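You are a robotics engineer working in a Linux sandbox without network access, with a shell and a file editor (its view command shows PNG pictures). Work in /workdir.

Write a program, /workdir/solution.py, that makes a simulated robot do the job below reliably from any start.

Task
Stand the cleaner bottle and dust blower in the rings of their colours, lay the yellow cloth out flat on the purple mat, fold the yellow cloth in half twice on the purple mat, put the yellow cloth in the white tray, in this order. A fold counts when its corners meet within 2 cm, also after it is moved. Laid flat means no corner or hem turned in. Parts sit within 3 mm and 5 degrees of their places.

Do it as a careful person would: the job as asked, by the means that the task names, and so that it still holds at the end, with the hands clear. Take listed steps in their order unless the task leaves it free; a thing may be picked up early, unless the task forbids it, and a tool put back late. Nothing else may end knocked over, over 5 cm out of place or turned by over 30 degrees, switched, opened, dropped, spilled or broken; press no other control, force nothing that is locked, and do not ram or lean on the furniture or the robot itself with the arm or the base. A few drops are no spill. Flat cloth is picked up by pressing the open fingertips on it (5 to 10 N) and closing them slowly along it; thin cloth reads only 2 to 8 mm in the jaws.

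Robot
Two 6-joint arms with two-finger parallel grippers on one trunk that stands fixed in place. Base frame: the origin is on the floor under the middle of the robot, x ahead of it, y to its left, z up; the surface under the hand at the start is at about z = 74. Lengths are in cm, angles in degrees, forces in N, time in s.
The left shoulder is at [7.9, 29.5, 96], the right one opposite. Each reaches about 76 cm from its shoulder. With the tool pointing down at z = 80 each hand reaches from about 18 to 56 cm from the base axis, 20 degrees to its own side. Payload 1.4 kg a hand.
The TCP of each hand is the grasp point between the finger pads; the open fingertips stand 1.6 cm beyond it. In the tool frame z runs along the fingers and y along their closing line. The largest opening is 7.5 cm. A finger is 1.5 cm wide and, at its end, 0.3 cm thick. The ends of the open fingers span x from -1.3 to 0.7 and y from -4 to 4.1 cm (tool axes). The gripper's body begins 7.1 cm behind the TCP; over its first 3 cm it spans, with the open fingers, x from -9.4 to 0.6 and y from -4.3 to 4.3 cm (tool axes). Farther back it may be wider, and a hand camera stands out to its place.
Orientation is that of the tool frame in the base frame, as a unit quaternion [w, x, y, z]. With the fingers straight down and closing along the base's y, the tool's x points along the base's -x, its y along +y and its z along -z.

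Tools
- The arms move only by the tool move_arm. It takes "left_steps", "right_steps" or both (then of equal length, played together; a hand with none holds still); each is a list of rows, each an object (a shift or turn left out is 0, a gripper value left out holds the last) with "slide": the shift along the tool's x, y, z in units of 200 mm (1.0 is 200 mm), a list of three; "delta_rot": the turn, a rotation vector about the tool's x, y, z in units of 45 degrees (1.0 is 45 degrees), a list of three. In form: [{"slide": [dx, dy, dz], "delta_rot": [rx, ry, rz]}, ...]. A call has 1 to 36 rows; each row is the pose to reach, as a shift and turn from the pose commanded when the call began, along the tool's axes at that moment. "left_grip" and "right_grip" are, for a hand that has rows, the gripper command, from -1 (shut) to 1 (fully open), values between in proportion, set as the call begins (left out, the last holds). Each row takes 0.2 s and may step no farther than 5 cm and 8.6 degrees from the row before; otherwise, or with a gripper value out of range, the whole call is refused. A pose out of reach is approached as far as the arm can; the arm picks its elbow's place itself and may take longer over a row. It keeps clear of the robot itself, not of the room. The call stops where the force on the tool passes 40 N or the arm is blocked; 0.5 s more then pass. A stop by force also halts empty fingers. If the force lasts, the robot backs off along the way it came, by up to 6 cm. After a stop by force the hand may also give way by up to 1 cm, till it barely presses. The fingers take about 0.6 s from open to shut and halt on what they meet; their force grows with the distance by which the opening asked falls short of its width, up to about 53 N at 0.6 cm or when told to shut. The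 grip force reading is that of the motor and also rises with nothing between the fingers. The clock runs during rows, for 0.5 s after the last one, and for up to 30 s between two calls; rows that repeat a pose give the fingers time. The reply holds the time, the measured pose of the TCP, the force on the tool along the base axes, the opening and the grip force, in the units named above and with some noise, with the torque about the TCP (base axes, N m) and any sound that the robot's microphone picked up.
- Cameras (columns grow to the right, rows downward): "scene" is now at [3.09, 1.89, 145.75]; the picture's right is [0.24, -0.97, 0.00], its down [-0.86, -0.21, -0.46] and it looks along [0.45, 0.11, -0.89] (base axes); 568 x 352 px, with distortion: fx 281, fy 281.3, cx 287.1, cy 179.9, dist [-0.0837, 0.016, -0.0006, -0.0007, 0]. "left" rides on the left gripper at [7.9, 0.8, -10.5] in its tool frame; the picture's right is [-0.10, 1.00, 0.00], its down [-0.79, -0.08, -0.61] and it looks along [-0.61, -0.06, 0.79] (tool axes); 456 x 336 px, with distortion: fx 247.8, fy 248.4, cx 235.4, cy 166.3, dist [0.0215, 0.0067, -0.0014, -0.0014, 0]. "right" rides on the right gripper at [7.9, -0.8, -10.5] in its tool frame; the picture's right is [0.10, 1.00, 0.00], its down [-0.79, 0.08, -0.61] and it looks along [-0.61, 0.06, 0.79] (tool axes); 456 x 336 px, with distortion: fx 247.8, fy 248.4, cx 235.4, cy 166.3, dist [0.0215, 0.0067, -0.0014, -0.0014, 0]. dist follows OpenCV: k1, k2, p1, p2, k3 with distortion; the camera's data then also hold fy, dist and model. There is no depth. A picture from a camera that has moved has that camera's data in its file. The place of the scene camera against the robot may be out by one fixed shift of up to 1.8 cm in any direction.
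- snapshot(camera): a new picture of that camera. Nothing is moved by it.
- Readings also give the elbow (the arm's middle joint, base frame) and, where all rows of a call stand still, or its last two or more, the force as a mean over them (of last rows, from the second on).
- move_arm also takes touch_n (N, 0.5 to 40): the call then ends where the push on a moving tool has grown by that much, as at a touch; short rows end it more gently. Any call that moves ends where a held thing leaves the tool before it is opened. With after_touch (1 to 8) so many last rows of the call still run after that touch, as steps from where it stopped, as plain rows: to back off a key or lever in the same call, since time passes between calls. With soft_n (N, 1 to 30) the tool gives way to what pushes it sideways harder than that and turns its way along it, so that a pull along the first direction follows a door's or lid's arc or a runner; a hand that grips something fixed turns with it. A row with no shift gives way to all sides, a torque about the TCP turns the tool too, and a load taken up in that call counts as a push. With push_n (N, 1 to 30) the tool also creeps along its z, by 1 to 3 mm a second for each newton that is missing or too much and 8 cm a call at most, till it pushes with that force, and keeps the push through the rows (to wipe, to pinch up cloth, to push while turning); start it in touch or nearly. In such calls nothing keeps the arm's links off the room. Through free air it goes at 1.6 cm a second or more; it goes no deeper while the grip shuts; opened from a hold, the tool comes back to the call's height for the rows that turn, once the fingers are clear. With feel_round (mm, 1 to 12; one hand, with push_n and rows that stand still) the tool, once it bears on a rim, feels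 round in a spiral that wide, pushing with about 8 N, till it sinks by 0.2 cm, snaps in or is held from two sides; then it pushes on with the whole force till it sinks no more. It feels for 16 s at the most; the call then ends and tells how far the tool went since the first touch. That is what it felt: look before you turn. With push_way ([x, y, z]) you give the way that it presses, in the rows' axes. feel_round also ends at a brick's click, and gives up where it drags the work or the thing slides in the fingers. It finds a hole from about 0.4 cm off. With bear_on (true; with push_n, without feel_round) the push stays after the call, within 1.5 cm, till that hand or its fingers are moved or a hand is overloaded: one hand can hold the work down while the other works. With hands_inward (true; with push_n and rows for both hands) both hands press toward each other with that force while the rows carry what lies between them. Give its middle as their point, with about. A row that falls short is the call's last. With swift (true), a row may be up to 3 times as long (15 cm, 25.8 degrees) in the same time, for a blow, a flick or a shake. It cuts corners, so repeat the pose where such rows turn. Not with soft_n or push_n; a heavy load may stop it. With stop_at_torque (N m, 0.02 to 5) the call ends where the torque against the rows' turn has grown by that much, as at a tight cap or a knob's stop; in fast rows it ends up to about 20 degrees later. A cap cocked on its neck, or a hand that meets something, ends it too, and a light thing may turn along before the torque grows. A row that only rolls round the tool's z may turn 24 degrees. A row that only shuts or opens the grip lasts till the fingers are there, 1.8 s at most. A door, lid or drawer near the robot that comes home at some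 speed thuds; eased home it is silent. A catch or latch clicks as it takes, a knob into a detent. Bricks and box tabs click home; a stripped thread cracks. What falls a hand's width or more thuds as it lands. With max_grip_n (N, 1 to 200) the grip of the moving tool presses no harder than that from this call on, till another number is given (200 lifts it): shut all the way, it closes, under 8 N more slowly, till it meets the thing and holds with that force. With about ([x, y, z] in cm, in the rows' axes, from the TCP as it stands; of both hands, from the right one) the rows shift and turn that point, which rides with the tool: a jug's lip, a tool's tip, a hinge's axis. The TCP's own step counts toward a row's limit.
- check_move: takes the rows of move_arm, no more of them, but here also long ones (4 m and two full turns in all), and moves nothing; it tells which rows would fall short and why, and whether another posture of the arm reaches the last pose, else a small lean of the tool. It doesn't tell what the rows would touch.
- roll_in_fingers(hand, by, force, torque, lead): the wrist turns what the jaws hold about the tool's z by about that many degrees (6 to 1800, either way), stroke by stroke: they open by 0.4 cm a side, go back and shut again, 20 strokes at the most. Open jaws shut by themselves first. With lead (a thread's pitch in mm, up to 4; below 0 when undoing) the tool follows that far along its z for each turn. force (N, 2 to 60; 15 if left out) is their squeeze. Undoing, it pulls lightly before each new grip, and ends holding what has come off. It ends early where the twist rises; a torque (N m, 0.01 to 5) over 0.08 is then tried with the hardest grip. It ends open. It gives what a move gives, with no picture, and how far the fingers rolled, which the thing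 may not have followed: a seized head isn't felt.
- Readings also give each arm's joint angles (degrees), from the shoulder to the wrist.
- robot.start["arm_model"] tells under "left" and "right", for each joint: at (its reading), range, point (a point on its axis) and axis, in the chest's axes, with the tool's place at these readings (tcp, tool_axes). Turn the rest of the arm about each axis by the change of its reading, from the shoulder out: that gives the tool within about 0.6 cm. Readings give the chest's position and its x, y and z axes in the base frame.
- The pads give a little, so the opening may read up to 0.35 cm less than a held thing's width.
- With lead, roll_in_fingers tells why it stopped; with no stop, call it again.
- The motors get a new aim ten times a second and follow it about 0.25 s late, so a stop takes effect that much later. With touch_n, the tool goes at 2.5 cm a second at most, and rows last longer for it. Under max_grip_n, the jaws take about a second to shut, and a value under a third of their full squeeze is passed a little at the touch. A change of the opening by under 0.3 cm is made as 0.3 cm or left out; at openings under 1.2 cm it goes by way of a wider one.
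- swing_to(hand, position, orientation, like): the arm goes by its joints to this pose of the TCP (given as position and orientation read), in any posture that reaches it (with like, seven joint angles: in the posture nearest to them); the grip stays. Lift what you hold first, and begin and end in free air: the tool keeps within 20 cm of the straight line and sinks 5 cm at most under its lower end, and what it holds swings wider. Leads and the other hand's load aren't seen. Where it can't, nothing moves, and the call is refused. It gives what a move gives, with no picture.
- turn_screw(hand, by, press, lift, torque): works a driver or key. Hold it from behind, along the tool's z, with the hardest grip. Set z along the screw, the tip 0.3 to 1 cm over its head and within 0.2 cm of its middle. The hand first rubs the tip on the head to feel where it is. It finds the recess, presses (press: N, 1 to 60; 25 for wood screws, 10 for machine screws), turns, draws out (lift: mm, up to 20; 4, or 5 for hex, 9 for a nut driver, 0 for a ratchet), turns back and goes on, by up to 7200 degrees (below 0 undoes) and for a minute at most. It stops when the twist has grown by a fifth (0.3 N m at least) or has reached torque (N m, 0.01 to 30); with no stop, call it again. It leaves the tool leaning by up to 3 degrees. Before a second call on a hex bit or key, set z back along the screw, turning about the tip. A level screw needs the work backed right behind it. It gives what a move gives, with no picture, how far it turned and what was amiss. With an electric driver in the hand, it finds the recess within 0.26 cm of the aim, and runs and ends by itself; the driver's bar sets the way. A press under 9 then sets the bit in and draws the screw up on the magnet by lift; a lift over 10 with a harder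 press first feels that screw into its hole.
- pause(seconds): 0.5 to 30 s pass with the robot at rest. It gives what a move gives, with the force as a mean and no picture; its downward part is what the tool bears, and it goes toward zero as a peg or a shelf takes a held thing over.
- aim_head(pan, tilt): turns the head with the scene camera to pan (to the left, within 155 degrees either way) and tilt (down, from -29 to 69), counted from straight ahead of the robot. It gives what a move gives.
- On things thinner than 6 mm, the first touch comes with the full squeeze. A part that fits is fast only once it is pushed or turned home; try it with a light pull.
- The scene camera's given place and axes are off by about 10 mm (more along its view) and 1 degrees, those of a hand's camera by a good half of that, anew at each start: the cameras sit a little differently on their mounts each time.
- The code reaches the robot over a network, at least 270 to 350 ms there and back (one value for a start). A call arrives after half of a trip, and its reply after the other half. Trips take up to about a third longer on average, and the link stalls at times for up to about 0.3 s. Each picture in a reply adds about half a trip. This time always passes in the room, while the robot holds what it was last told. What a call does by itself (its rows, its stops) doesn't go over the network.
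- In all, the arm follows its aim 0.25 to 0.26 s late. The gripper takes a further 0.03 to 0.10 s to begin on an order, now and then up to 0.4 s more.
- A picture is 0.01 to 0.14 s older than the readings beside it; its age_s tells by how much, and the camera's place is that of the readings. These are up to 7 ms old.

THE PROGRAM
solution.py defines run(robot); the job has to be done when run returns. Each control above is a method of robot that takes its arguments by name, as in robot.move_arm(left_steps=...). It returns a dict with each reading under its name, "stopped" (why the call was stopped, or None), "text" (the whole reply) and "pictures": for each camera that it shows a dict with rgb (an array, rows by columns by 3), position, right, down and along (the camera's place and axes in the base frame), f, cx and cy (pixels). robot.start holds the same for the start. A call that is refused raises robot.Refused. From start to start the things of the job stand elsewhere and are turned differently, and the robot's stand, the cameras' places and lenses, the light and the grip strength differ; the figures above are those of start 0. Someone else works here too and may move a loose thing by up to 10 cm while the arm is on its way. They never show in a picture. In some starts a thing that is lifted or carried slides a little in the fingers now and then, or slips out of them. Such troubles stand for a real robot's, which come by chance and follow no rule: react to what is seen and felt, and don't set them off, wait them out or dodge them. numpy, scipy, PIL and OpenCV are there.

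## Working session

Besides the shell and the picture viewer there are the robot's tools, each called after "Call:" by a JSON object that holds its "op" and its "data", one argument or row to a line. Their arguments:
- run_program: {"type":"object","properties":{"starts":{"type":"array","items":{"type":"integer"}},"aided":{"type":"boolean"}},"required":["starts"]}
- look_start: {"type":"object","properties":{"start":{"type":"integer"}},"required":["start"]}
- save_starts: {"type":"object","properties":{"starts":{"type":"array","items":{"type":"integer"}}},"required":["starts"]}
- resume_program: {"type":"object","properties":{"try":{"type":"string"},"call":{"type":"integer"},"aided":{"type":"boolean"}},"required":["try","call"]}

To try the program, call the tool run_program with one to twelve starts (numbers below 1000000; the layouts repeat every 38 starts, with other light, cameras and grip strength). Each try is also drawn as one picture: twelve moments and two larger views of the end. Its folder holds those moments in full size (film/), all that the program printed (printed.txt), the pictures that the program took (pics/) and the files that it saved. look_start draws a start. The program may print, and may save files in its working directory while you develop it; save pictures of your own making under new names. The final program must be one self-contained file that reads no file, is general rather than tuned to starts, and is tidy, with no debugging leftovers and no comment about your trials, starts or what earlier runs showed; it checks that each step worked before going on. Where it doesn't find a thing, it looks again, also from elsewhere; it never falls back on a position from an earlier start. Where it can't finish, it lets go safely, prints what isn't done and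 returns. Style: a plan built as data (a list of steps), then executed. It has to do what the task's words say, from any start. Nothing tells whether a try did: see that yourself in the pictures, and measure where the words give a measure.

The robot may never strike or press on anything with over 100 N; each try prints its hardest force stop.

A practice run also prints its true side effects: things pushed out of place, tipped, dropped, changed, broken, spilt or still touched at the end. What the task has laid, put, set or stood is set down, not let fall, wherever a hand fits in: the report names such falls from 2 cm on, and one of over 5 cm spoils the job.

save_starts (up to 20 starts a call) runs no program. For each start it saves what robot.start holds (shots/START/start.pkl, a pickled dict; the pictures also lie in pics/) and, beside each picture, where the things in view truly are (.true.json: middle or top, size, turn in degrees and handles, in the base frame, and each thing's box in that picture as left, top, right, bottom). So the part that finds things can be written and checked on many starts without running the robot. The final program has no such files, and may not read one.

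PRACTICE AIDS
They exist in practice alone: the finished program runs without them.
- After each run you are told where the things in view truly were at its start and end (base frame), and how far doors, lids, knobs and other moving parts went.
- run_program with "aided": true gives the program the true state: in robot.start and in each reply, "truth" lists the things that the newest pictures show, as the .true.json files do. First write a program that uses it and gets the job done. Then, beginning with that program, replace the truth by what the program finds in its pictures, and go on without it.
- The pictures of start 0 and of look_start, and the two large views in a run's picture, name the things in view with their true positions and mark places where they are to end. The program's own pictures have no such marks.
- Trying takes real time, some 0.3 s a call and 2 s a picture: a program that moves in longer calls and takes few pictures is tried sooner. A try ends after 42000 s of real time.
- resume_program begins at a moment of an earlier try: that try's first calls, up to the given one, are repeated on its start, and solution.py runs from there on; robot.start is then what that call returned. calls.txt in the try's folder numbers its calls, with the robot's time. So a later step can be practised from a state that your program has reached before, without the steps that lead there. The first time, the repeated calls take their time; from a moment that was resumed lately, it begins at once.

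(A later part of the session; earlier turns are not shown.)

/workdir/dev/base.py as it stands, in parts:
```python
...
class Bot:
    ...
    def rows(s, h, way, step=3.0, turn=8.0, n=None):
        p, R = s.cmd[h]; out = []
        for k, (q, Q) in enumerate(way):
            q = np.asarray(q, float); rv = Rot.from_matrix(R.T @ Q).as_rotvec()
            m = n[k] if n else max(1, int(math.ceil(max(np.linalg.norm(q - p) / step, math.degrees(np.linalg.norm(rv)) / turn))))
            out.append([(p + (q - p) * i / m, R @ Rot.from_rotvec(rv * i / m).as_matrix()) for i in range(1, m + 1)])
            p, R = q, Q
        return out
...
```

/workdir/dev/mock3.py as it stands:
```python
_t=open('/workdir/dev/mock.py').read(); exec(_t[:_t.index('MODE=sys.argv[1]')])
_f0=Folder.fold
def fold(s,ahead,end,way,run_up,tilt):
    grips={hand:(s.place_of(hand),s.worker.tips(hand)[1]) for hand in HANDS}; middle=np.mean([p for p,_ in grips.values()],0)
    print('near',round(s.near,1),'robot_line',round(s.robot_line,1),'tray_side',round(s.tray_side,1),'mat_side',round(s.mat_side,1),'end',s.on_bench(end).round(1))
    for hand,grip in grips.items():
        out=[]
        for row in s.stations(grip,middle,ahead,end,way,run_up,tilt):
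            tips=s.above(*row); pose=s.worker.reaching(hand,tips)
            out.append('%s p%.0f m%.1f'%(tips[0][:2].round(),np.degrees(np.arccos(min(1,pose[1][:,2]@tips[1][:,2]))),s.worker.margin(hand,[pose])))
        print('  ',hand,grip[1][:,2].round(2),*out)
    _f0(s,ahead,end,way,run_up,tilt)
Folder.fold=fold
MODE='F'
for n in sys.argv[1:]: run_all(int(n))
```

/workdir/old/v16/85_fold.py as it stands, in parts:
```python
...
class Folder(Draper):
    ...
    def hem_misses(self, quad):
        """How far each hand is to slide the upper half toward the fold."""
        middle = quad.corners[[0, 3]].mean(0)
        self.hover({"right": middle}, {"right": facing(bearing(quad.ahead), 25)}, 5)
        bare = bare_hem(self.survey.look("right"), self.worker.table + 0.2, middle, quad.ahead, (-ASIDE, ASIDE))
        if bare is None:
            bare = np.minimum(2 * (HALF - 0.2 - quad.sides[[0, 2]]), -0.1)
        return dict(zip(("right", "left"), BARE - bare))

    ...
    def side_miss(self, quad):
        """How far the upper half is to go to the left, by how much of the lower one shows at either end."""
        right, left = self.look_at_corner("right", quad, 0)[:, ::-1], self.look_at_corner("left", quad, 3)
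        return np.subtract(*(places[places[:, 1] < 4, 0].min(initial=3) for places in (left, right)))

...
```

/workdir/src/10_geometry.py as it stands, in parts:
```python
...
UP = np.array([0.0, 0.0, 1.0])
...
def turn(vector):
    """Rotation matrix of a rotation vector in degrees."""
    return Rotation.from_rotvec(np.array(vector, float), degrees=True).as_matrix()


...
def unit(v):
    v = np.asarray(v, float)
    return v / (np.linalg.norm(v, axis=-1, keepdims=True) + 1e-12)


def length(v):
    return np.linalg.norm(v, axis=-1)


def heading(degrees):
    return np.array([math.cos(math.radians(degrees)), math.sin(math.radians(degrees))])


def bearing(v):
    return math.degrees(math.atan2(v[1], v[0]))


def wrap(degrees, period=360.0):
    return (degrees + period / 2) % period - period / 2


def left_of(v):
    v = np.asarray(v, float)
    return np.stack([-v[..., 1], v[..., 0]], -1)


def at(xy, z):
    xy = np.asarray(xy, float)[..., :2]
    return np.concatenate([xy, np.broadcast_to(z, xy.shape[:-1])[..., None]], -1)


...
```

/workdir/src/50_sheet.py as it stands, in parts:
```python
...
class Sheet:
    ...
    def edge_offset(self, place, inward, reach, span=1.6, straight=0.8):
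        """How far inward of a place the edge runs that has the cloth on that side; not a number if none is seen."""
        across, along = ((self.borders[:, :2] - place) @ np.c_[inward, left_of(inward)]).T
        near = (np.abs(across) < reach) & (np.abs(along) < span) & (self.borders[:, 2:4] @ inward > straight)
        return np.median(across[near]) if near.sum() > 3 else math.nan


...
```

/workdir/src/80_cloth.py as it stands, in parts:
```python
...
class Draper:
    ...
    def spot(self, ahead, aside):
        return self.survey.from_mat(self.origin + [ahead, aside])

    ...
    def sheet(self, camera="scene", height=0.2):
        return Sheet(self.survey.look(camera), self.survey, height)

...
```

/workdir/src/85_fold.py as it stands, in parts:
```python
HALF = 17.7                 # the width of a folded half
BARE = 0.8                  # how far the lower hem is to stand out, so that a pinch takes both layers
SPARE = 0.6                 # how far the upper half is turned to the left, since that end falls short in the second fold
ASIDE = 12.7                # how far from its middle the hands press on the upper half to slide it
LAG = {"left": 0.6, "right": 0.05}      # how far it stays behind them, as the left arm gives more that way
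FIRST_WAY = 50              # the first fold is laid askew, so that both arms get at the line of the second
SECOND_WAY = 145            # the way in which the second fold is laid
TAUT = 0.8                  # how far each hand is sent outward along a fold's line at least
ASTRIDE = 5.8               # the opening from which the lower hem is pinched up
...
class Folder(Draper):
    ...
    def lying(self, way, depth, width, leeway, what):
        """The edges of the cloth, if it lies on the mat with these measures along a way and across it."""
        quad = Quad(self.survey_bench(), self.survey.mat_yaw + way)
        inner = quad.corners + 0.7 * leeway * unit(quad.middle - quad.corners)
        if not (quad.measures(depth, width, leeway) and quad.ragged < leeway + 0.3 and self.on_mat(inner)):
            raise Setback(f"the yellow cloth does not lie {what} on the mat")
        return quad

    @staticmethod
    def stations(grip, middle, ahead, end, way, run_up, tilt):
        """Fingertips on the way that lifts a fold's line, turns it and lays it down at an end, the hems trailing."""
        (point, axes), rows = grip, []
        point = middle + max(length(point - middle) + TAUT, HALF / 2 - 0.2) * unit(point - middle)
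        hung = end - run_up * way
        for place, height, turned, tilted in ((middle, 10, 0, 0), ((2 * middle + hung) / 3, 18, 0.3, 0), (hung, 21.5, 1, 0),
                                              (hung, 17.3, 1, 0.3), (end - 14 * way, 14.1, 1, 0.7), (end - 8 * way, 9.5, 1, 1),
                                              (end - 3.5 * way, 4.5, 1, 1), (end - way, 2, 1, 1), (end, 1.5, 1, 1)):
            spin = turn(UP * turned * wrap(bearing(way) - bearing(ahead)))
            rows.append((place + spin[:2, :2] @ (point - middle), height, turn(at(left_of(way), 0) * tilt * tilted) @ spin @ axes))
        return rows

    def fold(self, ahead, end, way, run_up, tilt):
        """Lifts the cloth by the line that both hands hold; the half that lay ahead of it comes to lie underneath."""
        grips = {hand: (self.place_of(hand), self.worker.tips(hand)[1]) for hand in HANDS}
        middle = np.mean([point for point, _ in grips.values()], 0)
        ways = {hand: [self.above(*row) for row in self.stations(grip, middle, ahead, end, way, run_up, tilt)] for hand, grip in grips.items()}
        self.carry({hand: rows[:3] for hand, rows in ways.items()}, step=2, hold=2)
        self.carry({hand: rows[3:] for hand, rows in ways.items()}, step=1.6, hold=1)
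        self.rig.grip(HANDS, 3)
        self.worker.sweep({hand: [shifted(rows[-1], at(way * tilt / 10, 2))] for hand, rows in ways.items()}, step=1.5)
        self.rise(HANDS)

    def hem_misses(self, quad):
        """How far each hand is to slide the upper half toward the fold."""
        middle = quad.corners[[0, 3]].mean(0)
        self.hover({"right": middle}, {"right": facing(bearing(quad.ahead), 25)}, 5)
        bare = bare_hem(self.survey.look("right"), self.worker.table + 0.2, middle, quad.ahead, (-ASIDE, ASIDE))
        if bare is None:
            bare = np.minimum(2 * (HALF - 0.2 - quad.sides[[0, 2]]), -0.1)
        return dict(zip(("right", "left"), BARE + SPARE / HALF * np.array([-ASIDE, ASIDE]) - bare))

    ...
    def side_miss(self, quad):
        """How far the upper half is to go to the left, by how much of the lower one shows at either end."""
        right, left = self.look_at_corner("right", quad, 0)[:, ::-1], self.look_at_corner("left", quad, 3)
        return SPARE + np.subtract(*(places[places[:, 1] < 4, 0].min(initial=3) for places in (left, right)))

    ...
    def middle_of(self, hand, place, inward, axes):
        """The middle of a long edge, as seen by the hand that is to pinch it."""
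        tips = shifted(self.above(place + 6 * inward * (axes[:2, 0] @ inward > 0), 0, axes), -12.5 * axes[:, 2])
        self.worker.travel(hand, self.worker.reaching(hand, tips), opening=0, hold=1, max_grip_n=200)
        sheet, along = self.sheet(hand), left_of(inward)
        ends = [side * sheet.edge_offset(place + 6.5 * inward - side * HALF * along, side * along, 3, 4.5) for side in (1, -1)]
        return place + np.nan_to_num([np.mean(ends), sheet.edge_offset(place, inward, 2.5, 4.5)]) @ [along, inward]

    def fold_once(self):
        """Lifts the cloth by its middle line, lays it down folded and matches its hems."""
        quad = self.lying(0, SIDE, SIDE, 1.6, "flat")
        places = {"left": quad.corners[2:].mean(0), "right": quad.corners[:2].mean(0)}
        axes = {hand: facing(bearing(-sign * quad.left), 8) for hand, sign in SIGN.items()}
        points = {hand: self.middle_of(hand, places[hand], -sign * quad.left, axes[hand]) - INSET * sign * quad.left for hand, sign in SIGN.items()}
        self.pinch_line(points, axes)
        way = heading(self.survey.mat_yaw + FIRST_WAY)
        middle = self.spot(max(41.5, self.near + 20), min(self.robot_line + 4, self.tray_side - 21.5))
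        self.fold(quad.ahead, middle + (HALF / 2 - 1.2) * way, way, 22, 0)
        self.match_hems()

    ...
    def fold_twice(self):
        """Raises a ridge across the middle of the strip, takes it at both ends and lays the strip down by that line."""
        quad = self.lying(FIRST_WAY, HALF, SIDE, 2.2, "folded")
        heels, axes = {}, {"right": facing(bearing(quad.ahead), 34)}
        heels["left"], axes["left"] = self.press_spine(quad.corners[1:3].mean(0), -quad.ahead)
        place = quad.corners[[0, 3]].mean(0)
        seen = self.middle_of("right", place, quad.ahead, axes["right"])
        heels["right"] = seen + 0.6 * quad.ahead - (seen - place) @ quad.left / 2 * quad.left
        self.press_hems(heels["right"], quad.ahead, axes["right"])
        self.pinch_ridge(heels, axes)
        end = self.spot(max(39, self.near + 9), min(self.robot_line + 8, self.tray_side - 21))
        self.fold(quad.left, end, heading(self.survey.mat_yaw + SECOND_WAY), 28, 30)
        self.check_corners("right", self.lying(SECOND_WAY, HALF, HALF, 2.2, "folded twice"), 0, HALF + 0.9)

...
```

```bash
cd /workdir && python - <<'E'
p='src/85_fold.py'; s=open(p).read()
def rep(a,b):
    global s
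    assert s.count(a)==1,a
    s=s.replace(a,b)
rep("SPARE = 0.6                 # how far the upper half is turned to the left, since that end falls short in the second fold\n","")
rep("BARE + SPARE / HALF * np.array([-ASIDE, ASIDE]) - bare","BARE - bare")
rep("return SPARE + np.subtract","return np.subtract")
rep("SECOND_WAY = 145            # the way in which the second fold is laid\n",
"""SECOND_WAY = 165            # the way in which the second fold is laid
# How the line of each fold comes down: how far it is from its end, and how high.
FIRST_LANDING = ((22, 21.5), (22, 17.3), (14, 14.1), (8, 9.5), (3.5, 4.5), (1, 2), (0, 1.5))
SECOND_LANDING = ((27, 21.5), (27, 16.6), (17.4, 14.1), (12.1, 9.5), (8.1, 4.5), (6, 1.7), (0, 1.2))
SECOND_TILT = 45            # the fingers point along the trailing cloth, so that its layers bend alike
""")
a=s.index("    @staticmethod\n    def stations"); b=s.index("        \"\"\"Lifts the cloth by the line")
s=s[:a]+'''    @staticmethod
    def stations(grip, middle, ahead, end, way, landing, tilt):
        """Fingertips on the way that lifts a fold's line, turns it and lays it down at an end, the hems trailing."""
        (point, axes), rows = grip, []
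        point = middle + max(length(point - middle) + TAUT, HALF / 2 - 0.2) * unit(point - middle)
        landing = [(end - rest * way, height, 1, 1) for rest, height in landing]
        for place, height, turned, tilted in [(middle, 10, 0, 0), ((2 * middle + landing[0][0]) / 3, 18, 0.3, 0.5)] + landing:
            spin = turn(UP * turned * wrap(bearing(way) - bearing(ahead)))
            rows.append((place + spin[:2, :2] @ (point - middle), height, spin @ turn(at(left_of(ahead), 0) * tilt * tilted) @ axes))
        return rows

    def fold(self, ahead, end, way, landing, tilt):
'''+s[b:]
rep("self.stations(grip, middle, ahead, end, way, run_up, tilt)","self.stations(grip, middle, ahead, end, way, landing, tilt)")
rep("at(way * tilt / 10, 2)","at(way * tilt / 15, 2)")
rep("way, way, 22, 0)","way, way, FIRST_LANDING, 0)")
rep("""        end = self.spot(max(39, self.near + 9), min(self.robot_line + 8, self.tray_side - 21))
        self.fold(quad.left, end, heading(self.survey.mat_yaw + SECOND_WAY), 28, 30)""",
"""        end = self.spot(max(42, self.near + 9), min(self.robot_line + 5, self.tray_side - 21))
        self.fold(quad.left, end, heading(self.survey.mat_yaw + SECOND_WAY), SECOND_LANDING, SECOND_TILT)""")
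rep("""        return place + np.nan_to_num([np.mean(ends), sheet.edge_offset(place, inward, 2.5, 4.5)]) @ [along, inward]""",
"""        aside, deeper = np.nan_to_num([np.mean(ends), sheet.edge_offset(place, inward, 2.5, 4.5)])
        return place + aside * (abs(aside) < 1) * along + deeper * inward""")
open(p,'w').write(s)
E
python dev/mock3.py 5 27 2 2>&1 | cut -c1-330
```

```text
start 5 mat [59.6  3.6] tray [-14.   38.3]
   reach True [41, 41]
   flat True
near 25.0 robot_line 0.0 tray_side 29.1 mat_side -21.0 end [49.9  9.9]
   left [ 0.   -0.14 -0.99] [45. 16.] p0 m7.9 [38. 14.] p0 m5.9 [23.  4.] p0 m5.1 [23.  4.] p0 m4.4 [28. 10.] p0 m7.7 [32. 14.] p0 m7.6 [35. 18.] p0 m7.0 [37. 20.] p0 m4.5 [37. 20.] p0 m4.0
   right [-0.    0.14 -0.99] [ 45. -16.] p0 m7.9 [ 46. -18.] p0 m3.0 [ 48. -18.] p7 m1.8 [ 48. -18.] p2 m2.0 [ 54. -11.] p6 m1.9 [57. -7.] p12 m1.9 [60. -3.] p18 m1.9 [62. -1.] p23 m1.9 [63. -1.] p25 m1.9
     hover<slide_upper<match_hems<fold_once<step {'room': '-0.4@14/17'}
     press<slide_upper<match_hems<fold_once<step {'room': '-0.2@0/1'}
     press<slide_upper<match_hems<fold_once<step {'room': '-0.2@2/3'}
     bear_down<settle<press<slide_upper<match_hems<fold_once<step {'room': '-0.2@0/4'}
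     bear_down<settle<press<slide_upper<match_hems<fold_once<step {'room': '-0.2@0/4'}
     bear_down<slide<slide_upper<match_hems<fold_once<step {'room': '-0.2@0/4'}
     bear_down<slide<slide_upper<match_hems<fold_once<step {'room': '-0.2@0/1'}
   side 0.0
   side 0.0
   fold1 ok 160s
near 25.0 robot_line 0.0 tray_side 29.1 mat_side -21.0 end [42.  5.]
   left [-0.22 -0.26 -0.94] [51. 11.] p2 m1.9 [58. 10.] p0 m3.2 [70.  6.] p1 m2.5 [70.  6.] p0 m5.1 [61.  9.] p0 m6.2 [56. 10.] p0 m2.5 [52. 11.] p0 m2.2 [50. 12.] p0 m1.2 [44. 13.] p0 m0.7
   right [ 0.36  0.43 -0.83] [40. -2.] p0 m6.6 [48. -5.] p0 m3.4 [ 66. -10.] p0 m7.3 [ 66. -10.] p0 m8.1 [57. -8.] p0 m4.6 [51. -6.] p0 m4.2 [48. -5.] p0 m3.8 [46. -5.] p0 m1.2 [40. -3.] p0 m0.7
   fold2 ok 82s
     grip<draw_into_tray<step {'left free': '-0.6@0/1'}
     draw_into_tray<step {'left free': '-0.5@0/6'}
   tray ok 47s
start 27 mat [54.6 -6.4] tray [-14.   38.3]
   reach True [42, 40]
   flat True
near 20.0 robot_line 4.4 tray_side 23.5 mat_side -26.6 end [46.4  7.9]
   left [-0.   -0.14 -0.99] [45. 12.] p0 m7.5 [36.  9.] p0 m5.7 [20. -3.] p0 m4.3 [20. -3.] p0 m3.3 [25.  3.] p0 m4.2 [29.  8.] p0 m5.4 [32. 11.] p0 m4.1 [33. 13.] p0 m1.8 [34. 14.] p0 m0.9
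   right [ 0.    0.14 -0.99] [ 45. -21.] p0 m8.2 [ 45. -23.] p0 m3.6 [ 45. -24.] p4 m1.8 [ 45. -24.] p0 m2.1 [ 50. -18.] p0 m2.0 [ 54. -13.] p2 m2.0 [ 57. -10.] p6 m1.9 [58. -8.] p10 m1.9 [59. -7.] p12 m1.9
     bear_down<slide_upper<match_hems<fold_once<step {'left free': '-0.8@2/4'}
     rise<slide_upper<match_hems<fold_once<step {'left free': '-0.8@0/3'}
   side 0.0
     bear_down<slide<slide_upper<match_hems<fold_once<step {'left free': '-0.1@1/3'}
     bear_down<slide<slide_upper<match_hems<fold_once<step {'left free': '-0.1@0/1'}
     bear_down<slide_upper<match_hems<fold_once<step {'left free': '-1.0@2/4'}
     rise<slide_upper<match_hems<fold_once<step {'left free': '-1.0@0/3'}
   side 0.0
   fold1 ok 162s
near 20.0 robot_line 4.4 tray_side 23.5 mat_side -26.6 end [42.   2.5]
   left [-0.22 -0.26 -0.94] [47.  4.] p3 m2.3 [55.  3.] p1 m2.7 [70. -1.] p10 m2.3 [70. -1.] p7 m2.6 [61.  2.] p0 m6.5 [56.  3.] p0 m5.7 [52.  4.] p0 m1.3 [50.  5.] p0 m0.5 [44.  6.] p0 m-1.1
   right [ 0.36  0.43 -0.83] [36. -9.] p0 m5.5 [ 46. -12.] p0 m5.4 [ 66. -17.] p0 m11.8 [ 66. -17.] p0 m11.7 [ 57. -15.] p0 m4.9 [ 51. -13.] p0 m3.3 [ 48. -12.] p0 m3.4 [ 46. -12.] p0 m1.2 [ 40. -10.] p0 m0.7
     fold<fold<fold<fold_twice<step {'left free': '-1.3@27/29'}
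     grip<fold<fold<fold<fold_twice<step {'left free': '-1.7@0/1'}
     fold<fold<fold<fold_twice<step {'left free': '-1.9@0/3'}
   fold2 ok 79s
     grip<draw_into_tray<step {'left free': '-0.8@0/1'}
     draw_into_tray<step {'left free': '-0.8@0/6'}
   tray ok 47s
start 2 mat [49.6  8.6] tray [-14.   38.3]
   reach True [40, 42]
   flat True
near 15.0 robot_line -4.1 tray_side 30.0 mat_side -20.1 end [46.4  5.8]
   left [ 0.   -0.14 -0.99] [45. 21.] p0 m8.2 [37. 16.] p0 m6.2 [20.  4.] p0 m5.2 [20.  4.] p0 m3.3 [25. 10.] p0 m4.2 [29. 14.] p0 m5.4 [32. 18.] p0 m4.5 [33. 20.] p0 m4.5 [34. 20.] p0 m4.0
   right [-0.    0.14 -0.99] [ 45. -12.] p0 m7.5 [ 45. -15.] p0 m3.2 [ 45. -18.] p4 m1.8 [ 45. -18.] p0 m2.0 [ 50. -11.] p2 m1.9 [54. -7.] p5 m1.9 [57. -3.] p11 m1.9 [58. -1.] p15 m1.9 [59. -1.] p17 m1.9
     bear_down<slide_upper<match_hems<fold_once<step {'left free': '-0.7@2/4'}
     rise<slide_upper<match_hems<fold_once<step {'left free': '-0.7@0/3'}
   side 0.0
     bear_down<slide_upper<match_hems<fold_once<step {'left free': '-0.9@2/4'}
     rise<slide_upper<match_hems<fold_once<step {'left free': '-0.9@0/3'}
   side 0.0
   fold1 ok 158s
near 15.0 robot_line -4.1 tray_side 30.0 mat_side -20.1 end [42.   0.9]
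   left [-0.22 -0.26 -0.94] [47. 11.] p1 m2.0 [55.  9.] p0 m4.2 [70.  6.] p6 m2.7 [70.  6.] p2 m2.3 [61.  9.] p0 m8.0 [56. 10.] p0 m6.6 [52. 11.] p0 m3.4 [50. 12.] p0 m0.6 [44. 13.] p0 m0.1
   right [ 0.36  0.43 -0.83] [36. -2.] p0 m5.4 [46. -5.] p0 m5.2 [ 66. -10.] p0 m12.6 [ 66. -10.] p0 m11.4 [57. -8.] p0 m4.4 [51. -6.] p0 m2.8 [48. -5.] p0 m2.9 [46. -5.] p0 m1.2 [40. -3.] p0 m0.7
   fold2 ok 79s
     draw_into_tray<step {'left free': '-0.5@23/36'}
     grip<draw_into_tray<step {'left free': '-0.7@0/1'}
     draw_into_tray<step {'left free': '-0.6@0/6'}
   tray ok 48s
```

```bash
cd /workdir && for d in runs/151_start*; do echo "== $d"; grep -h ">> V\|>> PACKET\|>> TRAY\|turn top\|== FOLD\|== TRAY\|corner right 3\|corner left 3" $d/dbg.txt | grep -v "V eq145\|V yaw\|V wide\|V over\|V w180t0" | tail -16 | cut -c1-130; done 2>/dev/null | head -150
```

```text
== runs/151_start1
[279]    corner left 3 [0.45 1.  ] 1.10
[328] >> V w180t45 max 1.96 (-0.0 0.0 0.1) (0.7 0.5 0.2) (1.2 0.4 0.2) (0.8 0.8 1.7)
[340] >> V drag max 2.01 (-0.0 0.0 0.1) (0.3 1.6 0.1) (1.1 0.6 0.2) (0.4 1.0 1.8)
[356] >> V w165 max 2.01 (-0.0 0.0 0.1) (0.8 1.7 0.1) (1.6 0.3 0.2) (0.9 0.8 1.7)
[360] >> V base max 2.08 (-0.0 0.0 0.1) (0.9 1.2 0.1) (1.9 -0.5 0.2) (1.2 0.1 1.8)
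[373] >> PACKET max 1.99 (-0.0 0.0 0.2) (1.4 0.7 0.1) (1.9 -0.6 0.2) (1.3 -0.1 1.7)
[375]    corner right 3 [1.45 1.45] 2.05
[375] == FOLD BAD seen 2.05 longest 18.8 t=871
[375] >> turn top by [-0.91  0.7 ]
[390] >> PACKET max 2.48 (-0.0 0.0 0.2) (1.3 0.8 0.1) (1.6 -0.5 0.3) (0.0 0.6 1.9)
[392]    corner right 3 [0.7  2.35] 2.45
[392] == FOLD BAD seen 2.45 longest 19.2 t=900
[394] >> PACKET max 2.48 (-0.0 0.0 0.2) (1.3 0.8 0.1) (1.6 -0.5 0.3) (0.0 0.6 1.9)
[413] >> TRAY max 2.44 (-0.0 0.0 0.5) (1.2 0.3 0.5) (1.4 -0.9 0.7) (0.1 0.1 2.5)
[415]    corner left 3 [1.25 2.2 ] 2.53
[415] == TRAY BAD seen 2.53 longest 19.6 t=949
== runs/151_start10
[397]    corner left 3 [0.5  1.75] 1.82
[463] >> V drag max 3.01 (-0.0 0.0 0.1) (0.3 1.6 0.1) (-0.3 1.3 1.0) (-0.5 -0.3 2.3)
== runs/151_start12
[323]    corner left 3 [0.55 1.95] 2.03
[370] >> V drag max 4.11 (-0.0 0.0 0.1) (-0.2 -3.5 0.8) (2.4 -0.4 0.1) (1.1 0.2 0.5)
[386] >> V w165 max 3.17 (-0.0 0.0 0.1) (0.0 -2.7 0.4) (2.6 -1.7 0.3) (2.4 -1.6 0.8)
[390] >> V w180t45 max 2.75 (-0.0 0.0 0.1) (0.1 -2.3 1.1) (1.9 -1.3 1.6) (0.8 -1.2 2.3)
[402] >> V base max 5.21 (-0.0 0.0 0.1) (-0.2 -2.9 0.5) (3.1 -2.5 0.2) (4.1 -3.1 0.4)
[415] >> PACKET max 3.93 (-0.0 0.0 0.1) (-0.1 -2.7 0.5) (3.1 -2.2 0.2) (3.3 -2.2 0.6)
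== runs/151_start15
== runs/151_start16
[280]    corner left 3 [0.4 1.4] 1.46
[311] >> V w165 max 3.84 (-0.0 0.0 0.1) (0.1 0.3 0.3) (3.6 -1.2 0.1) (0.7 0.5 0.6)
[315] >> V w180t45 max 4.04 (-0.0 0.0 0.2) (-0.1 0.3 0.5) (3.5 -1.5 0.1) (0.5 -0.1 0.5)
[327] >> V drag max 3.64 (-0.0 0.0 0.1) (0.5 -0.1 0.4) (3.5 -1.0 0.1) (0.3 0.6 0.4)
[343] >> V base max 28.39 (-0.0 0.0 0.1) (5.8 -25.9 0.1) (7.3 -27.4 0.7) (0.7 -0.6 0.2)
[356] >> PACKET max 28.47 (-0.0 0.0 0.1) (0.7 -24.9 0.1) (7.2 -27.5 1.2) (0.1 -0.2 0.2)
== runs/151_start2
[324]    corner left 3 [0.75 2.55] 2.66
[381] >> V drag max 8.49 (-0.0 0.0 0.1) (-0.1 0.8 0.2) (-2.9 4.4 0.6) (-5.9 6.1 0.3)
== runs/151_start21
[321]    corner left 3 [0.6  1.95] 2.04
== runs/151_start22
== runs/151_start23
[301] >> V w165 max 5.34 (-0.0 0.0 0.1) (1.0 2.6 0.1) (0.8 5.3 0.3) (-1.2 4.0 1.2)
[305] >> V w180t45 max 5.22 (-0.0 0.0 0.1) (0.8 2.8 0.1) (0.3 5.2 0.5) (-1.7 3.8 1.4)
[317] >> V drag max 5.72 (-0.0 0.0 0.1) (0.7 3.4 0.1) (0.4 5.7 0.3) (-1.8 3.9 1.5)
[329] >> V base max 4.75 (-0.0 0.0 0.1) (1.1 2.9 0.1) (0.8 4.7 0.4) (-1.1 3.6 1.2)
[337] >> V w165 max 4.90 (-0.0 0.0 0.1) (0.8 2.9 0.1) (0.4 4.9 0.5) (-1.5 3.8 1.2)
[342] >> PACKET max 4.88 (-0.0 0.0 0.1) (0.9 3.0 0.1) (0.5 4.8 0.5) (-1.3 4.0 1.2)
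[344]    corner right 3 [1.5  2.45] 2.87
[344] == FOLD BAD seen 2.87 longest 19.1 t=775
[344] >> turn top by [ 0.87 -2.93]
[357] >> PACKET max 3.85 (-0.0 0.0 0.1) (0.9 2.9 0.1) (1.5 3.5 0.5) (0.2 1.7 1.2)
[359]    corner right 3 [2.55 1.8 ] 3.12
[359] == FOLD BAD seen 3.12 longest 18.7 t=805
[361] >> PACKET max 3.85 (-0.0 0.0 0.1) (0.9 2.9 0.1) (1.5 3.5 0.5) (0.2 1.7 1.2)
[381] >> TRAY max 3.80 (-0.0 0.0 0.5) (0.8 2.8 0.5) (1.1 3.6 1.0) (-0.3 2.0 1.4)
[383]    corner left 3 [2.1 2.1] 2.97
[383] == TRAY BAD seen 2.97 longest 19.8 t=857
== runs/151_start3
[290] >> V drag max 2.06 (-0.0 0.0 0.1) (0.6 1.0 0.1) (1.8 1.0 0.1) (1.8 0.6 0.5)
[306] >> V w165 max 2.90 (-0.0 0.0 0.1) (0.7 1.5 0.1) (2.5 1.4 0.1) (2.3 0.6 0.5)
[310] >> V w180t45 max 1.90 (-0.0 0.0 0.1) (0.4 1.6 0.1) (1.6 1.0 0.3) (1.6 0.3 0.7)
[318] >> V base max 3.09 (-0.0 0.0 0.1) (0.8 1.0 0.1) (2.7 1.5 0.1) (2.4 0.9 0.5)
[326] >> V w165 max 2.83 (-0.0 0.0 0.1) (0.7 1.2 0.1) (2.5 1.3 0.1) (2.3 0.4 0.5)
[331] >> PACKET max 2.97 (-0.0 0.0 0.1) (0.8 1.1 0.1) (2.6 1.4 0.1) (2.5 0.6 0.4)
[333]    corner right 3 [1.25 0.55] 1.37
[333] == FOLD BAD seen 1.37 longest 19.0 t=724
[333] >> turn top by [-2.18 -0.4 ]
[347] >> PACKET max 2.77 (-0.0 0.0 0.1) (0.8 1.0 0.1) (2.5 1.2 0.1) (0.1 0.9 1.1)
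[349]    corner right 3 [1.45 2.4 ] 2.80
[349] == FOLD BAD seen 2.80 longest 18.9 t=755
[351] >> PACKET max 2.77 (-0.0 0.0 0.1) (0.8 1.0 0.1) (2.5 1.2 0.1) (0.1 0.9 1.1)
[377] >> TRAY max 2.75 (-0.0 0.0 0.5) (0.6 0.7 0.6) (2.6 1.0 0.5) (1.3 0.9 1.0)
[379]    corner left 3 [0.95 1.35] 1.65
[379] == TRAY BAD seen 1.65 longest 19.7 t=808
== runs/151_start5
[383]    corner left 3 [0.6  1.75] 1.85
[426] >> V w165 max 2.62 (-0.0 0.0 0.1) (0.1 1.5 0.9) (0.8 2.1 1.5) (-0.4 1.7 1.7)
[430] >> V w180t45 max 2.09 (-0.0 0.0 0.1) (-0.2 1.4 1.2) (0.4 1.3 1.6) (-0.9 1.0 1.7)
[442] >> V drag max 2.48 (-0.0 0.0 0.1) (0.1 1.5 1.0) (0.8 1.8 1.6) (-0.6 1.2 2.0)
[446] >> V base max 2.96 (-0.0 0.0 0.1) (0.7 1.5 0.8) (1.3 2.2 1.5) (0.0 1.6 2.0)
[459] >> PACKET max 2.39 (-0.0 0.0 0.1) (0.4 1.4 0.9) (1.1 1.7 1.4) (-0.2 1.3 1.8)
[461]    corner right 3 [1.2 2.1] 2.42
[461] == FOLD BAD seen 2.42 longest 18.7 t=1075
[461] >> turn top by [-0.23 -0.76]
[475] >> PACKET max 2.39 (-0.0 0.0 0.1) (0.4 1.4 0.9) (1.1 1.7 1.4) (-0.3 1.0 1.6)
[477]    corner right 3 [1.55 1.95] 2.49
[477] == FOLD BAD seen 2.49 longest 18.7 t=1103
[479] >> PACKET max 2.39 (-0.0 0.0 0.1) (0.4 1.4 0.9) (1.1 1.7 1.4) (-0.3 1.0 1.6)
[498] >> TRAY max 1.85 (-0.0 0.0 0.5) (0.1 0.9 1.6) (0.4 1.0 2.0) (-0.7 0.7 1.9)
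[500]    corner left 3 [1.2 1.8] 2.16
[500] == TRAY BAD seen 2.16 longest 18.7 t=1152
== runs/151_start8
[277]    corner left 3 [0.3 1.2] 1.24
[307] >> V w165 max 4.32 (-0.0 0.0 0.2) (0.1 -2.4 0.8) (4.1 -1.0 1.2) (1.6 0.5 1.5)
[311] >> V w180t45 max 3.68 (-0.0 0.0 0.4) (-0.8 -2.0 0.6) (2.7 -1.2 1.4) (0.3 0.7 1.1)
[323] >> V drag max 2.99 (-0.0 0.0 0.3) (-0.9 -1.8 0.5) (1.9 -1.0 1.2) (-0.3 0.7 0.6)
[339] >> V base max 4.12 (-0.0 0.0 0.2) (0.1 -1.9 0.4) (4.0 -1.0 0.7) (1.0 0.9 0.3)
[352] >> PACKET max 3.76 (-0.0 0.0 0.3) (-0.5 -1.9 0.4) (3.2 -1.0 0.6) (0.3 1.0 0.3)
[354]    corner right 3 [0.5 3.1] 3.14
[354] == FOLD BAD seen 3.14 longest 19.1 t=756
[354] >> turn top by [-1.99 -0.93]
[364] >> PACKET max 3.75 (-0.0 0.0 0.3) (-0.5 -1.9 0.5) (3.2 -1.0 0.6) (0.3 1.0 0.3)
[366]    corner right 3 [0.45 3.1 ] 3.13
[366] == FOLD BAD seen 3.13 longest 19.1 t=780
[368] >> PACKET max 3.75 (-0.0 0.0 0.3) (-0.5 -1.9 0.5) (3.2 -1.0 0.6) (0.3 1.0 0.3)
[387] >> TRAY max 3.66 (-0.0 0.0 0.7) (-1.4 -2.0 1.0) (2.1 -1.4 1.9) (-0.5 0.7 1.4)
[389]    corner left 3 [0.65 3.  ] 3.07
[389] == TRAY BAD seen 3.07 longest 20.1 t=829
```

```bash
cd /workdir && sed -i 's/min(self.robot_line + 5, self.tray_side - 21))/min(self.robot_line + 4, self.tray_side - 23.5))/' src/85_fold.py && python dev/mock3.py 5 27 2 2>&1 | grep -A9 "fold1 ok" | cut -c1-250; cat dev/hooks.py dev/x.py | head -150
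```

```text
   fold1 ok 160s
near 25.0 robot_line 0.0 tray_side 29.1 mat_side -21.0 end [42.  4.]
   left [-0.22 -0.26 -0.94] [51. 11.] p2 m1.9 [58.  9.] p0 m3.3 [70.  5.] p2 m2.8 [70.  5.] p0 m4.4 [61.  8.] p0 m5.5 [56.  9.] p0 m1.8 [52. 10.] p0 m1.4 [50. 11.] p0 m1.2 [44. 12.] p0 m0.7
   right [ 0.36  0.43 -0.83] [40. -2.] p0 m6.6 [48. -5.] p0 m3.7 [ 66. -11.] p0 m8.3 [ 66. -11.] p0 m9.1 [57. -9.] p0 m5.4 [51. -7.] p0 m4.9 [48. -6.] p0 m4.0 [46. -6.] p0 m1.2 [40. -4.] p0 m0.7
   fold2 ok 82s
     grip<draw_into_tray<step {'left free': '-0.6@0/1'}
     draw_into_tray<step {'left free': '-0.5@0/6'}
   tray ok 47s
start 27 mat [54.6 -6.4] tray [-14.   38.3]
   reach True [42, 40]
--
   fold1 ok 162s
near 20.0 robot_line 4.4 tray_side 23.5 mat_side -26.6 end [42. -0.]
   left [-0.22 -0.26 -0.94] [47.  4.] p3 m2.3 [55.  2.] p1 m2.2 [70. -3.] p12 m1.9 [70. -3.] p9 m2.1 [61. -1.] p0 m6.0 [56.  1.] p0 m4.6 [52.  2.] p0 m1.1 [50.  2.] p0 m0.4 [44.  4.] p0 m0.1
   right [ 0.36  0.43 -0.83] [36. -9.] p0 m5.5 [ 46. -12.] p0 m6.2 [ 66. -20.] p0 m11.3 [ 66. -20.] p0 m11.3 [ 57. -17.] p0 m7.3 [ 51. -16.] p0 m5.7 [ 48. -15.] p0 m4.0 [ 46. -14.] p0 m1.2 [ 40. -13.] p0 m0.7
   fold2 ok 79s
     grip<draw_into_tray<step {'left free': '-0.8@0/1'}
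     draw_into_tray<step {'left free': '-0.8@0/6'}
   tray ok 48s
start 2 mat [49.6  8.6] tray [-14.   38.3]
   reach True [40, 42]
--
   fold1 ok 158s
near 15.0 robot_line -4.1 tray_side 30.0 mat_side -20.1 end [42.  -0.1]
   left [-0.22 -0.26 -0.94] [47. 11.] p1 m2.0 [55.  9.] p0 m4.2 [70.  5.] p6 m2.3 [70.  5.] p2 m1.8 [61.  8.] p0 m7.7 [56.  9.] p0 m6.1 [52. 10.] p0 m2.6 [50. 11.] p0 m0.6 [44. 12.] p0 m0.1
   right [ 0.36  0.43 -0.83] [36. -2.] p0 m5.4 [46. -5.] p0 m5.5 [ 66. -11.] p0 m12.8 [ 66. -11.] p0 m12.1 [57. -9.] p0 m5.4 [51. -7.] p0 m3.8 [48. -6.] p0 m3.8 [46. -6.] p0 m1.2 [40. -4.] p0 m0.7
   fold2 ok 79s
     draw_into_tray<step {'left free': '-0.5@24/36'}
     grip<draw_into_tray<step {'left free': '-0.7@0/1'}
     draw_into_tray<step {'left free': '-0.6@0/6'}
   tray ok 48s


import pickle, time, sys, os
TAGS = []; TAG = [None]; WORK = []
LOG = []
OUT = open('dbg.txt', 'w')
np.set_printoptions(suppress=True, linewidth=220, precision=2)
def dbg(*a): print('[%d]' % len(LOG), *a, file=OUT, flush=True)
_call = Rig.call
def _logged(self, name, **kw):
    t0 = time.time()
    r = _call(self, name, **kw)
    LOG.append((name, {k: (v if not k.endswith('_steps') else len(v)) for k, v in kw.items()}, {k: v for k, v in r.items() if k != 'text'}, time.time() - t0))
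    if name == 'snapshot':
        f = sys._getframe(1); names = []
        while f and len(names) < 1:
            if f.f_code.co_name not in ('look', 'sheet', 'overview', 'g', 'call', '<lambda>'): names.append(f.f_code.co_name)
            f = f.f_back
        TAGS.append((TAG[0] or names[0], len(LOG))); TAG[0] = None
        c = next((t for t in r.get('truth', []) if 'cloth' in t['name']), None)
        if c and kw['camera'] == 'scene' and WORK and WORK[0].tray and WORK[1:]: dbg('  <%s>' % TAGS[-1][0], cloth_text(c))
    for k, v in r.items():
        if 'out of reach' in k: dbg('   REACH', k[:10], v[:120])
    if r.get('stopped') and not (kw.get('touch_n') and 'as much as was asked' in r['stopped']): dbg('   STOPPED', r['stopped'][:150])
    return r
Rig.call = _logged
def truth(robot, key, top=False):
    for r in [l[2] for l in LOG[::-1]] + [robot.start]:
        for t in r.get('truth', []):
            if key in t['name'] and ('top' in t) == top: return t
def dump(robot, extra=None):
    os.makedirs('img', exist_ok=True)
    for n, l in enumerate(LOG):
        for c, pic in l[2].get('pictures', {}).items():
            name = 'img/%d%s.png' % (n + 1, c); cv2.imwrite(name, np.asarray(pic['rgb'])[..., ::-1]); pic['rgb'] = name
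    pickle.dump(dict(start=robot.start, log=LOG, extra=extra), open('log.pkl', 'wb'))
def short(v):
    if isinstance(v, Shape): return v.name
    if isinstance(v, View): return '<%s>' % getattr(v, 'name', '')
    if isinstance(v, np.ndarray):
        if v.shape == (3, 3): return 'R(z=%s)' % v[:, 2].round(2)
        return str(v.round(2)) if v.size < 13 else '<%s>' % (v.shape,)
    if isinstance(v, (tuple, list)): return '(' + ', '.join(short(x) for x in v[:6]) + ')'
    if isinstance(v, dict): return '{' + ', '.join(f'{short(k)}: {short(x)}' for k, x in v.items()) + '}'
    if isinstance(v, (float, np.floating)): return '%.2f' % v
    return str(v)[:40]
def trace(cls, *names, args=False):
    for name in names:
        def make(f, name):
            def g(self, *a, **k):
                t0 = time.process_time(); r = f(self, *a, **k)
                dbg(name, short(a) if args else '', '->', short(r), '(%.1fs)' % (time.process_time() - t0) if time.process_time() - t0 > 1 else ''); return r
            return g
        setattr(cls, name, make(getattr(cls, name), name))
def save_state(w, name):
    sv = w.survey
    pickle.dump(dict(state=sv.state, prior=sv.prior, mounts=sv.mounts, tray=w.tray, poses={t.name: p for t, p in w.poses.items()}, told={h: a.told for h, a in w.arms.items()},
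                     start={k: v for k, v in w.rig.robot.start.items() if k in ('arm_model', 'chest position')}, call=len(LOG)), open(name + '.pkl', 'wb'))
    dbg('saved', name)
def load_state(robot, path):
    S = pickle.load(open('/workdir/runs/' + path + '.pkl', 'rb'))
    robot.start.update(S['start'])
    w = Worker(robot); sv = w.survey; sv.state, sv.prior, sv.mounts, w.tray = S['state'], S['prior'], S['mounts'], S['tray']
    for t in RINGS:
        if t.name in S['poses']: w.poses[t] = S['poses'][t.name]
    for h, a in w.arms.items(): a.offsets = sv.state[sv.PARTS[h]][:6]; a.told = S['told'][h]
    return w
def now(): return next((l[2]['t'] for l in LOG[::-1] if 't' in l[2]), 0)
def own(C):
    w = WORK[0]; tm = truth(w.rig.robot, 'mat', True); C = np.array(C, float)
    return at(w.survey.from_mat((C[:, :2] - tm['top'][:2]) @ turn([0, 0, 45 * round(w.survey.mat_yaw / 45)])[:2, :2]), C[:, 2] - 74) if tm else C
def cloth_text(c):
    C = own(c['own_corners'])
    return 't=%.0f open %.2f top %.1f ' % (now(), c['lies_open'], c['top_z'] - 74) + ' '.join('(%.1f %.1f %.1f)' % tuple(p) for p in C) + ' sides ' + str(length(C - np.roll(C, -1, 0)).round(1))
def peek(tag, cam='scene'):
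    TAG[0] = tag; return WORK[0].survey.look(cam)
def after(cls, name, f):
    old = getattr(cls, name)
    def g(self, *a, **k):
        r = old(self, *a, **k); f(self, r, *a, **k); return r
    setattr(cls, name, g)
def before(cls, name, f):
    old = getattr(cls, name)
    def g(self, *a, **k):
        f(self, *a, **k); return old(self, *a, **k)
    setattr(cls, name, g)
def start_number(): return int(os.getcwd().split('start')[-1])
def watch_margin(w, ways, **k):
    for h, way in ways.items():
        rows = in_steps([w.tips(h)], zip(way), 4, 20); m = [w.margin(h, [w.reaching(h, r[0])]) for r in rows]
        if min(m) < 0.3: dbg('   margin', h, '%.1f' % min(m), 'at', rows[int(np.argmin(m))][0][0])
before(Worker, 'sweep', watch_margin)
import traceback
def true_cloth():
    c = next((t for t in LOG[-1][2].get('truth', []) if 'cloth' in t['name']), None)
    return (own(c['own_corners']), c) if c else (None, None)
def gaps_text(kind, way=None):
    C, c = true_cloth()
    if C is None: return ''
    C = C @ turn([0, 0, bearing(way) if way is not None else WORK[0].survey.mat_yaw + (FIRST_WAY if kind == 1 else SECOND_WAY - 90)])
    D = length(C[:, None] - C[None])
    if kind == 1:
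        pairs = min((((0, 1), (2, 3)), ((0, 3), (1, 2))), key=lambda p: max(D[q] for q in p))
        out = []
        for a, b in sorted(pairs, key=lambda q: -C[q[0], 1]):
            if C[a, 2] < C[b, 2]: a, b = b, a
            out.append('%.2f (%.1f %.1f %.1f)' % (D[a, b], *(C[a] - C[b])))
        return 'max %.2f  L %s R %s' % (max(D[q] for q in pairs), *out)
    m = C.mean(0) * [1, 1, 0]
    return 'max %.2f ' % D.max() + ' '.join('(%.1f %.1f %.1f)' % tuple(p - m) for p in C[np.argsort(-C[:, 2])])
def quad_text(s, q):
    t = 'ang %s tipsides %s ' % (q.angles.round(), length(q.tips - np.roll(q.tips, -1, 0)).round(1)) + 'sides %s ragged %.1f blunt %s mid %s yaw %.0f' % (q.sides.round(1), q.ragged, q.blunt.round(1), s.on_bench(q.middle).round(1), bearing(q.ahead) - s.survey.mat_yaw)
    return t
_sb = Setback.__init__
def _setback(self, *a):
    f = sys._getframe(1); names = []
    while f and len(names) < 4: names.append(f.f_code.co_name); f = f.f_back
    dbg('  !! SETBACK', *a, '<'.join(names)); Exception.__init__(self, *a)
Setback.__init__ = _setback
def _init(s, r, robot):
    if not WORK: WORK.append(s)
after(Worker, '__init__', _init)
def _stood(s, r, thing):
    dbg('== stood', thing.name, 't=%.0f' % now())
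    if thing is BLOWER: WORK.append(1); save_state(s.worker, 'stood')
after(Stander, 'stand', _stood)
def announce(cls, *names):
    for n in names: before(cls, n, lambda s, *a, n=n, **k: dbg('-- %s' % n, short([x for x in a if isinstance(x, (float, int, str))]), 't=%.0f' % now()))
announce(Spreader, 'trail', 'fetch', 'lay', 'lay_roughly', 'open_out')
announce(Draper, 'put_down')
announce(Folder, 'fold_once', 'fold_twice', 'draw_into_tray')
after(Draper, 'pinch', lambda s, r, points, axes, *a, **k: dbg('   pinched', ' '.join('%s %s yaw %.0f lean %.0f gap %.2f' % (h, s.on_bench(p).round(1), wrap(bearing(axes[h][:2, 1]) - 90), math.degrees(math.acos(min(1, -axes[h][2, 2]))), s.arms[h].gap) for h, p in points.items())))
def _flat(s, r, sheet):
    q = Quad(sheet, s.survey.mat_yaw); dbg('   flat?', r, 'share %.2f' % sheet.share, quad_text(s, q))
    if r: dbg('== FLAT t=%.0f' % now(), cloth_text(true_cloth()[1]) if true_cloth()[1] else ''); save_state(s.worker, 'flat')
after(Spreader, 'is_flat', _flat)
after(Spreader, 'hems_of', lambda s, r, sheet: dbg('   hems', ' '.join('%.1f:%s-%s' % (f, s.on_bench(sheet.points[a]).round(), s.on_bench(sheet.points[b]).round()) for f, w, (a, b) in r[:3])))
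_lying = Folder.lying
def lying(s, way, depth, width, leeway, what):
    caller = sys._getframe(1).f_code.co_name
    TAG[0] = what.replace(' ', '_'); sb = s.survey_bench
    def spy():
        sheet = sb(); dbg('   lying', what, quad_text(s, Quad(sheet, s.survey.mat_yaw + way)))
        return sheet
    s.survey_bench = spy
    try: return _lying(s, way, depth, width, leeway, what)
    finally: del s.survey_bench
Folder.lying = lying
after(Folder, 'lying_in_tray', lambda s, r: dbg('   in tray', quad_text(s, r), 't=%.0f' % now()))
PEEKS = [True]
```

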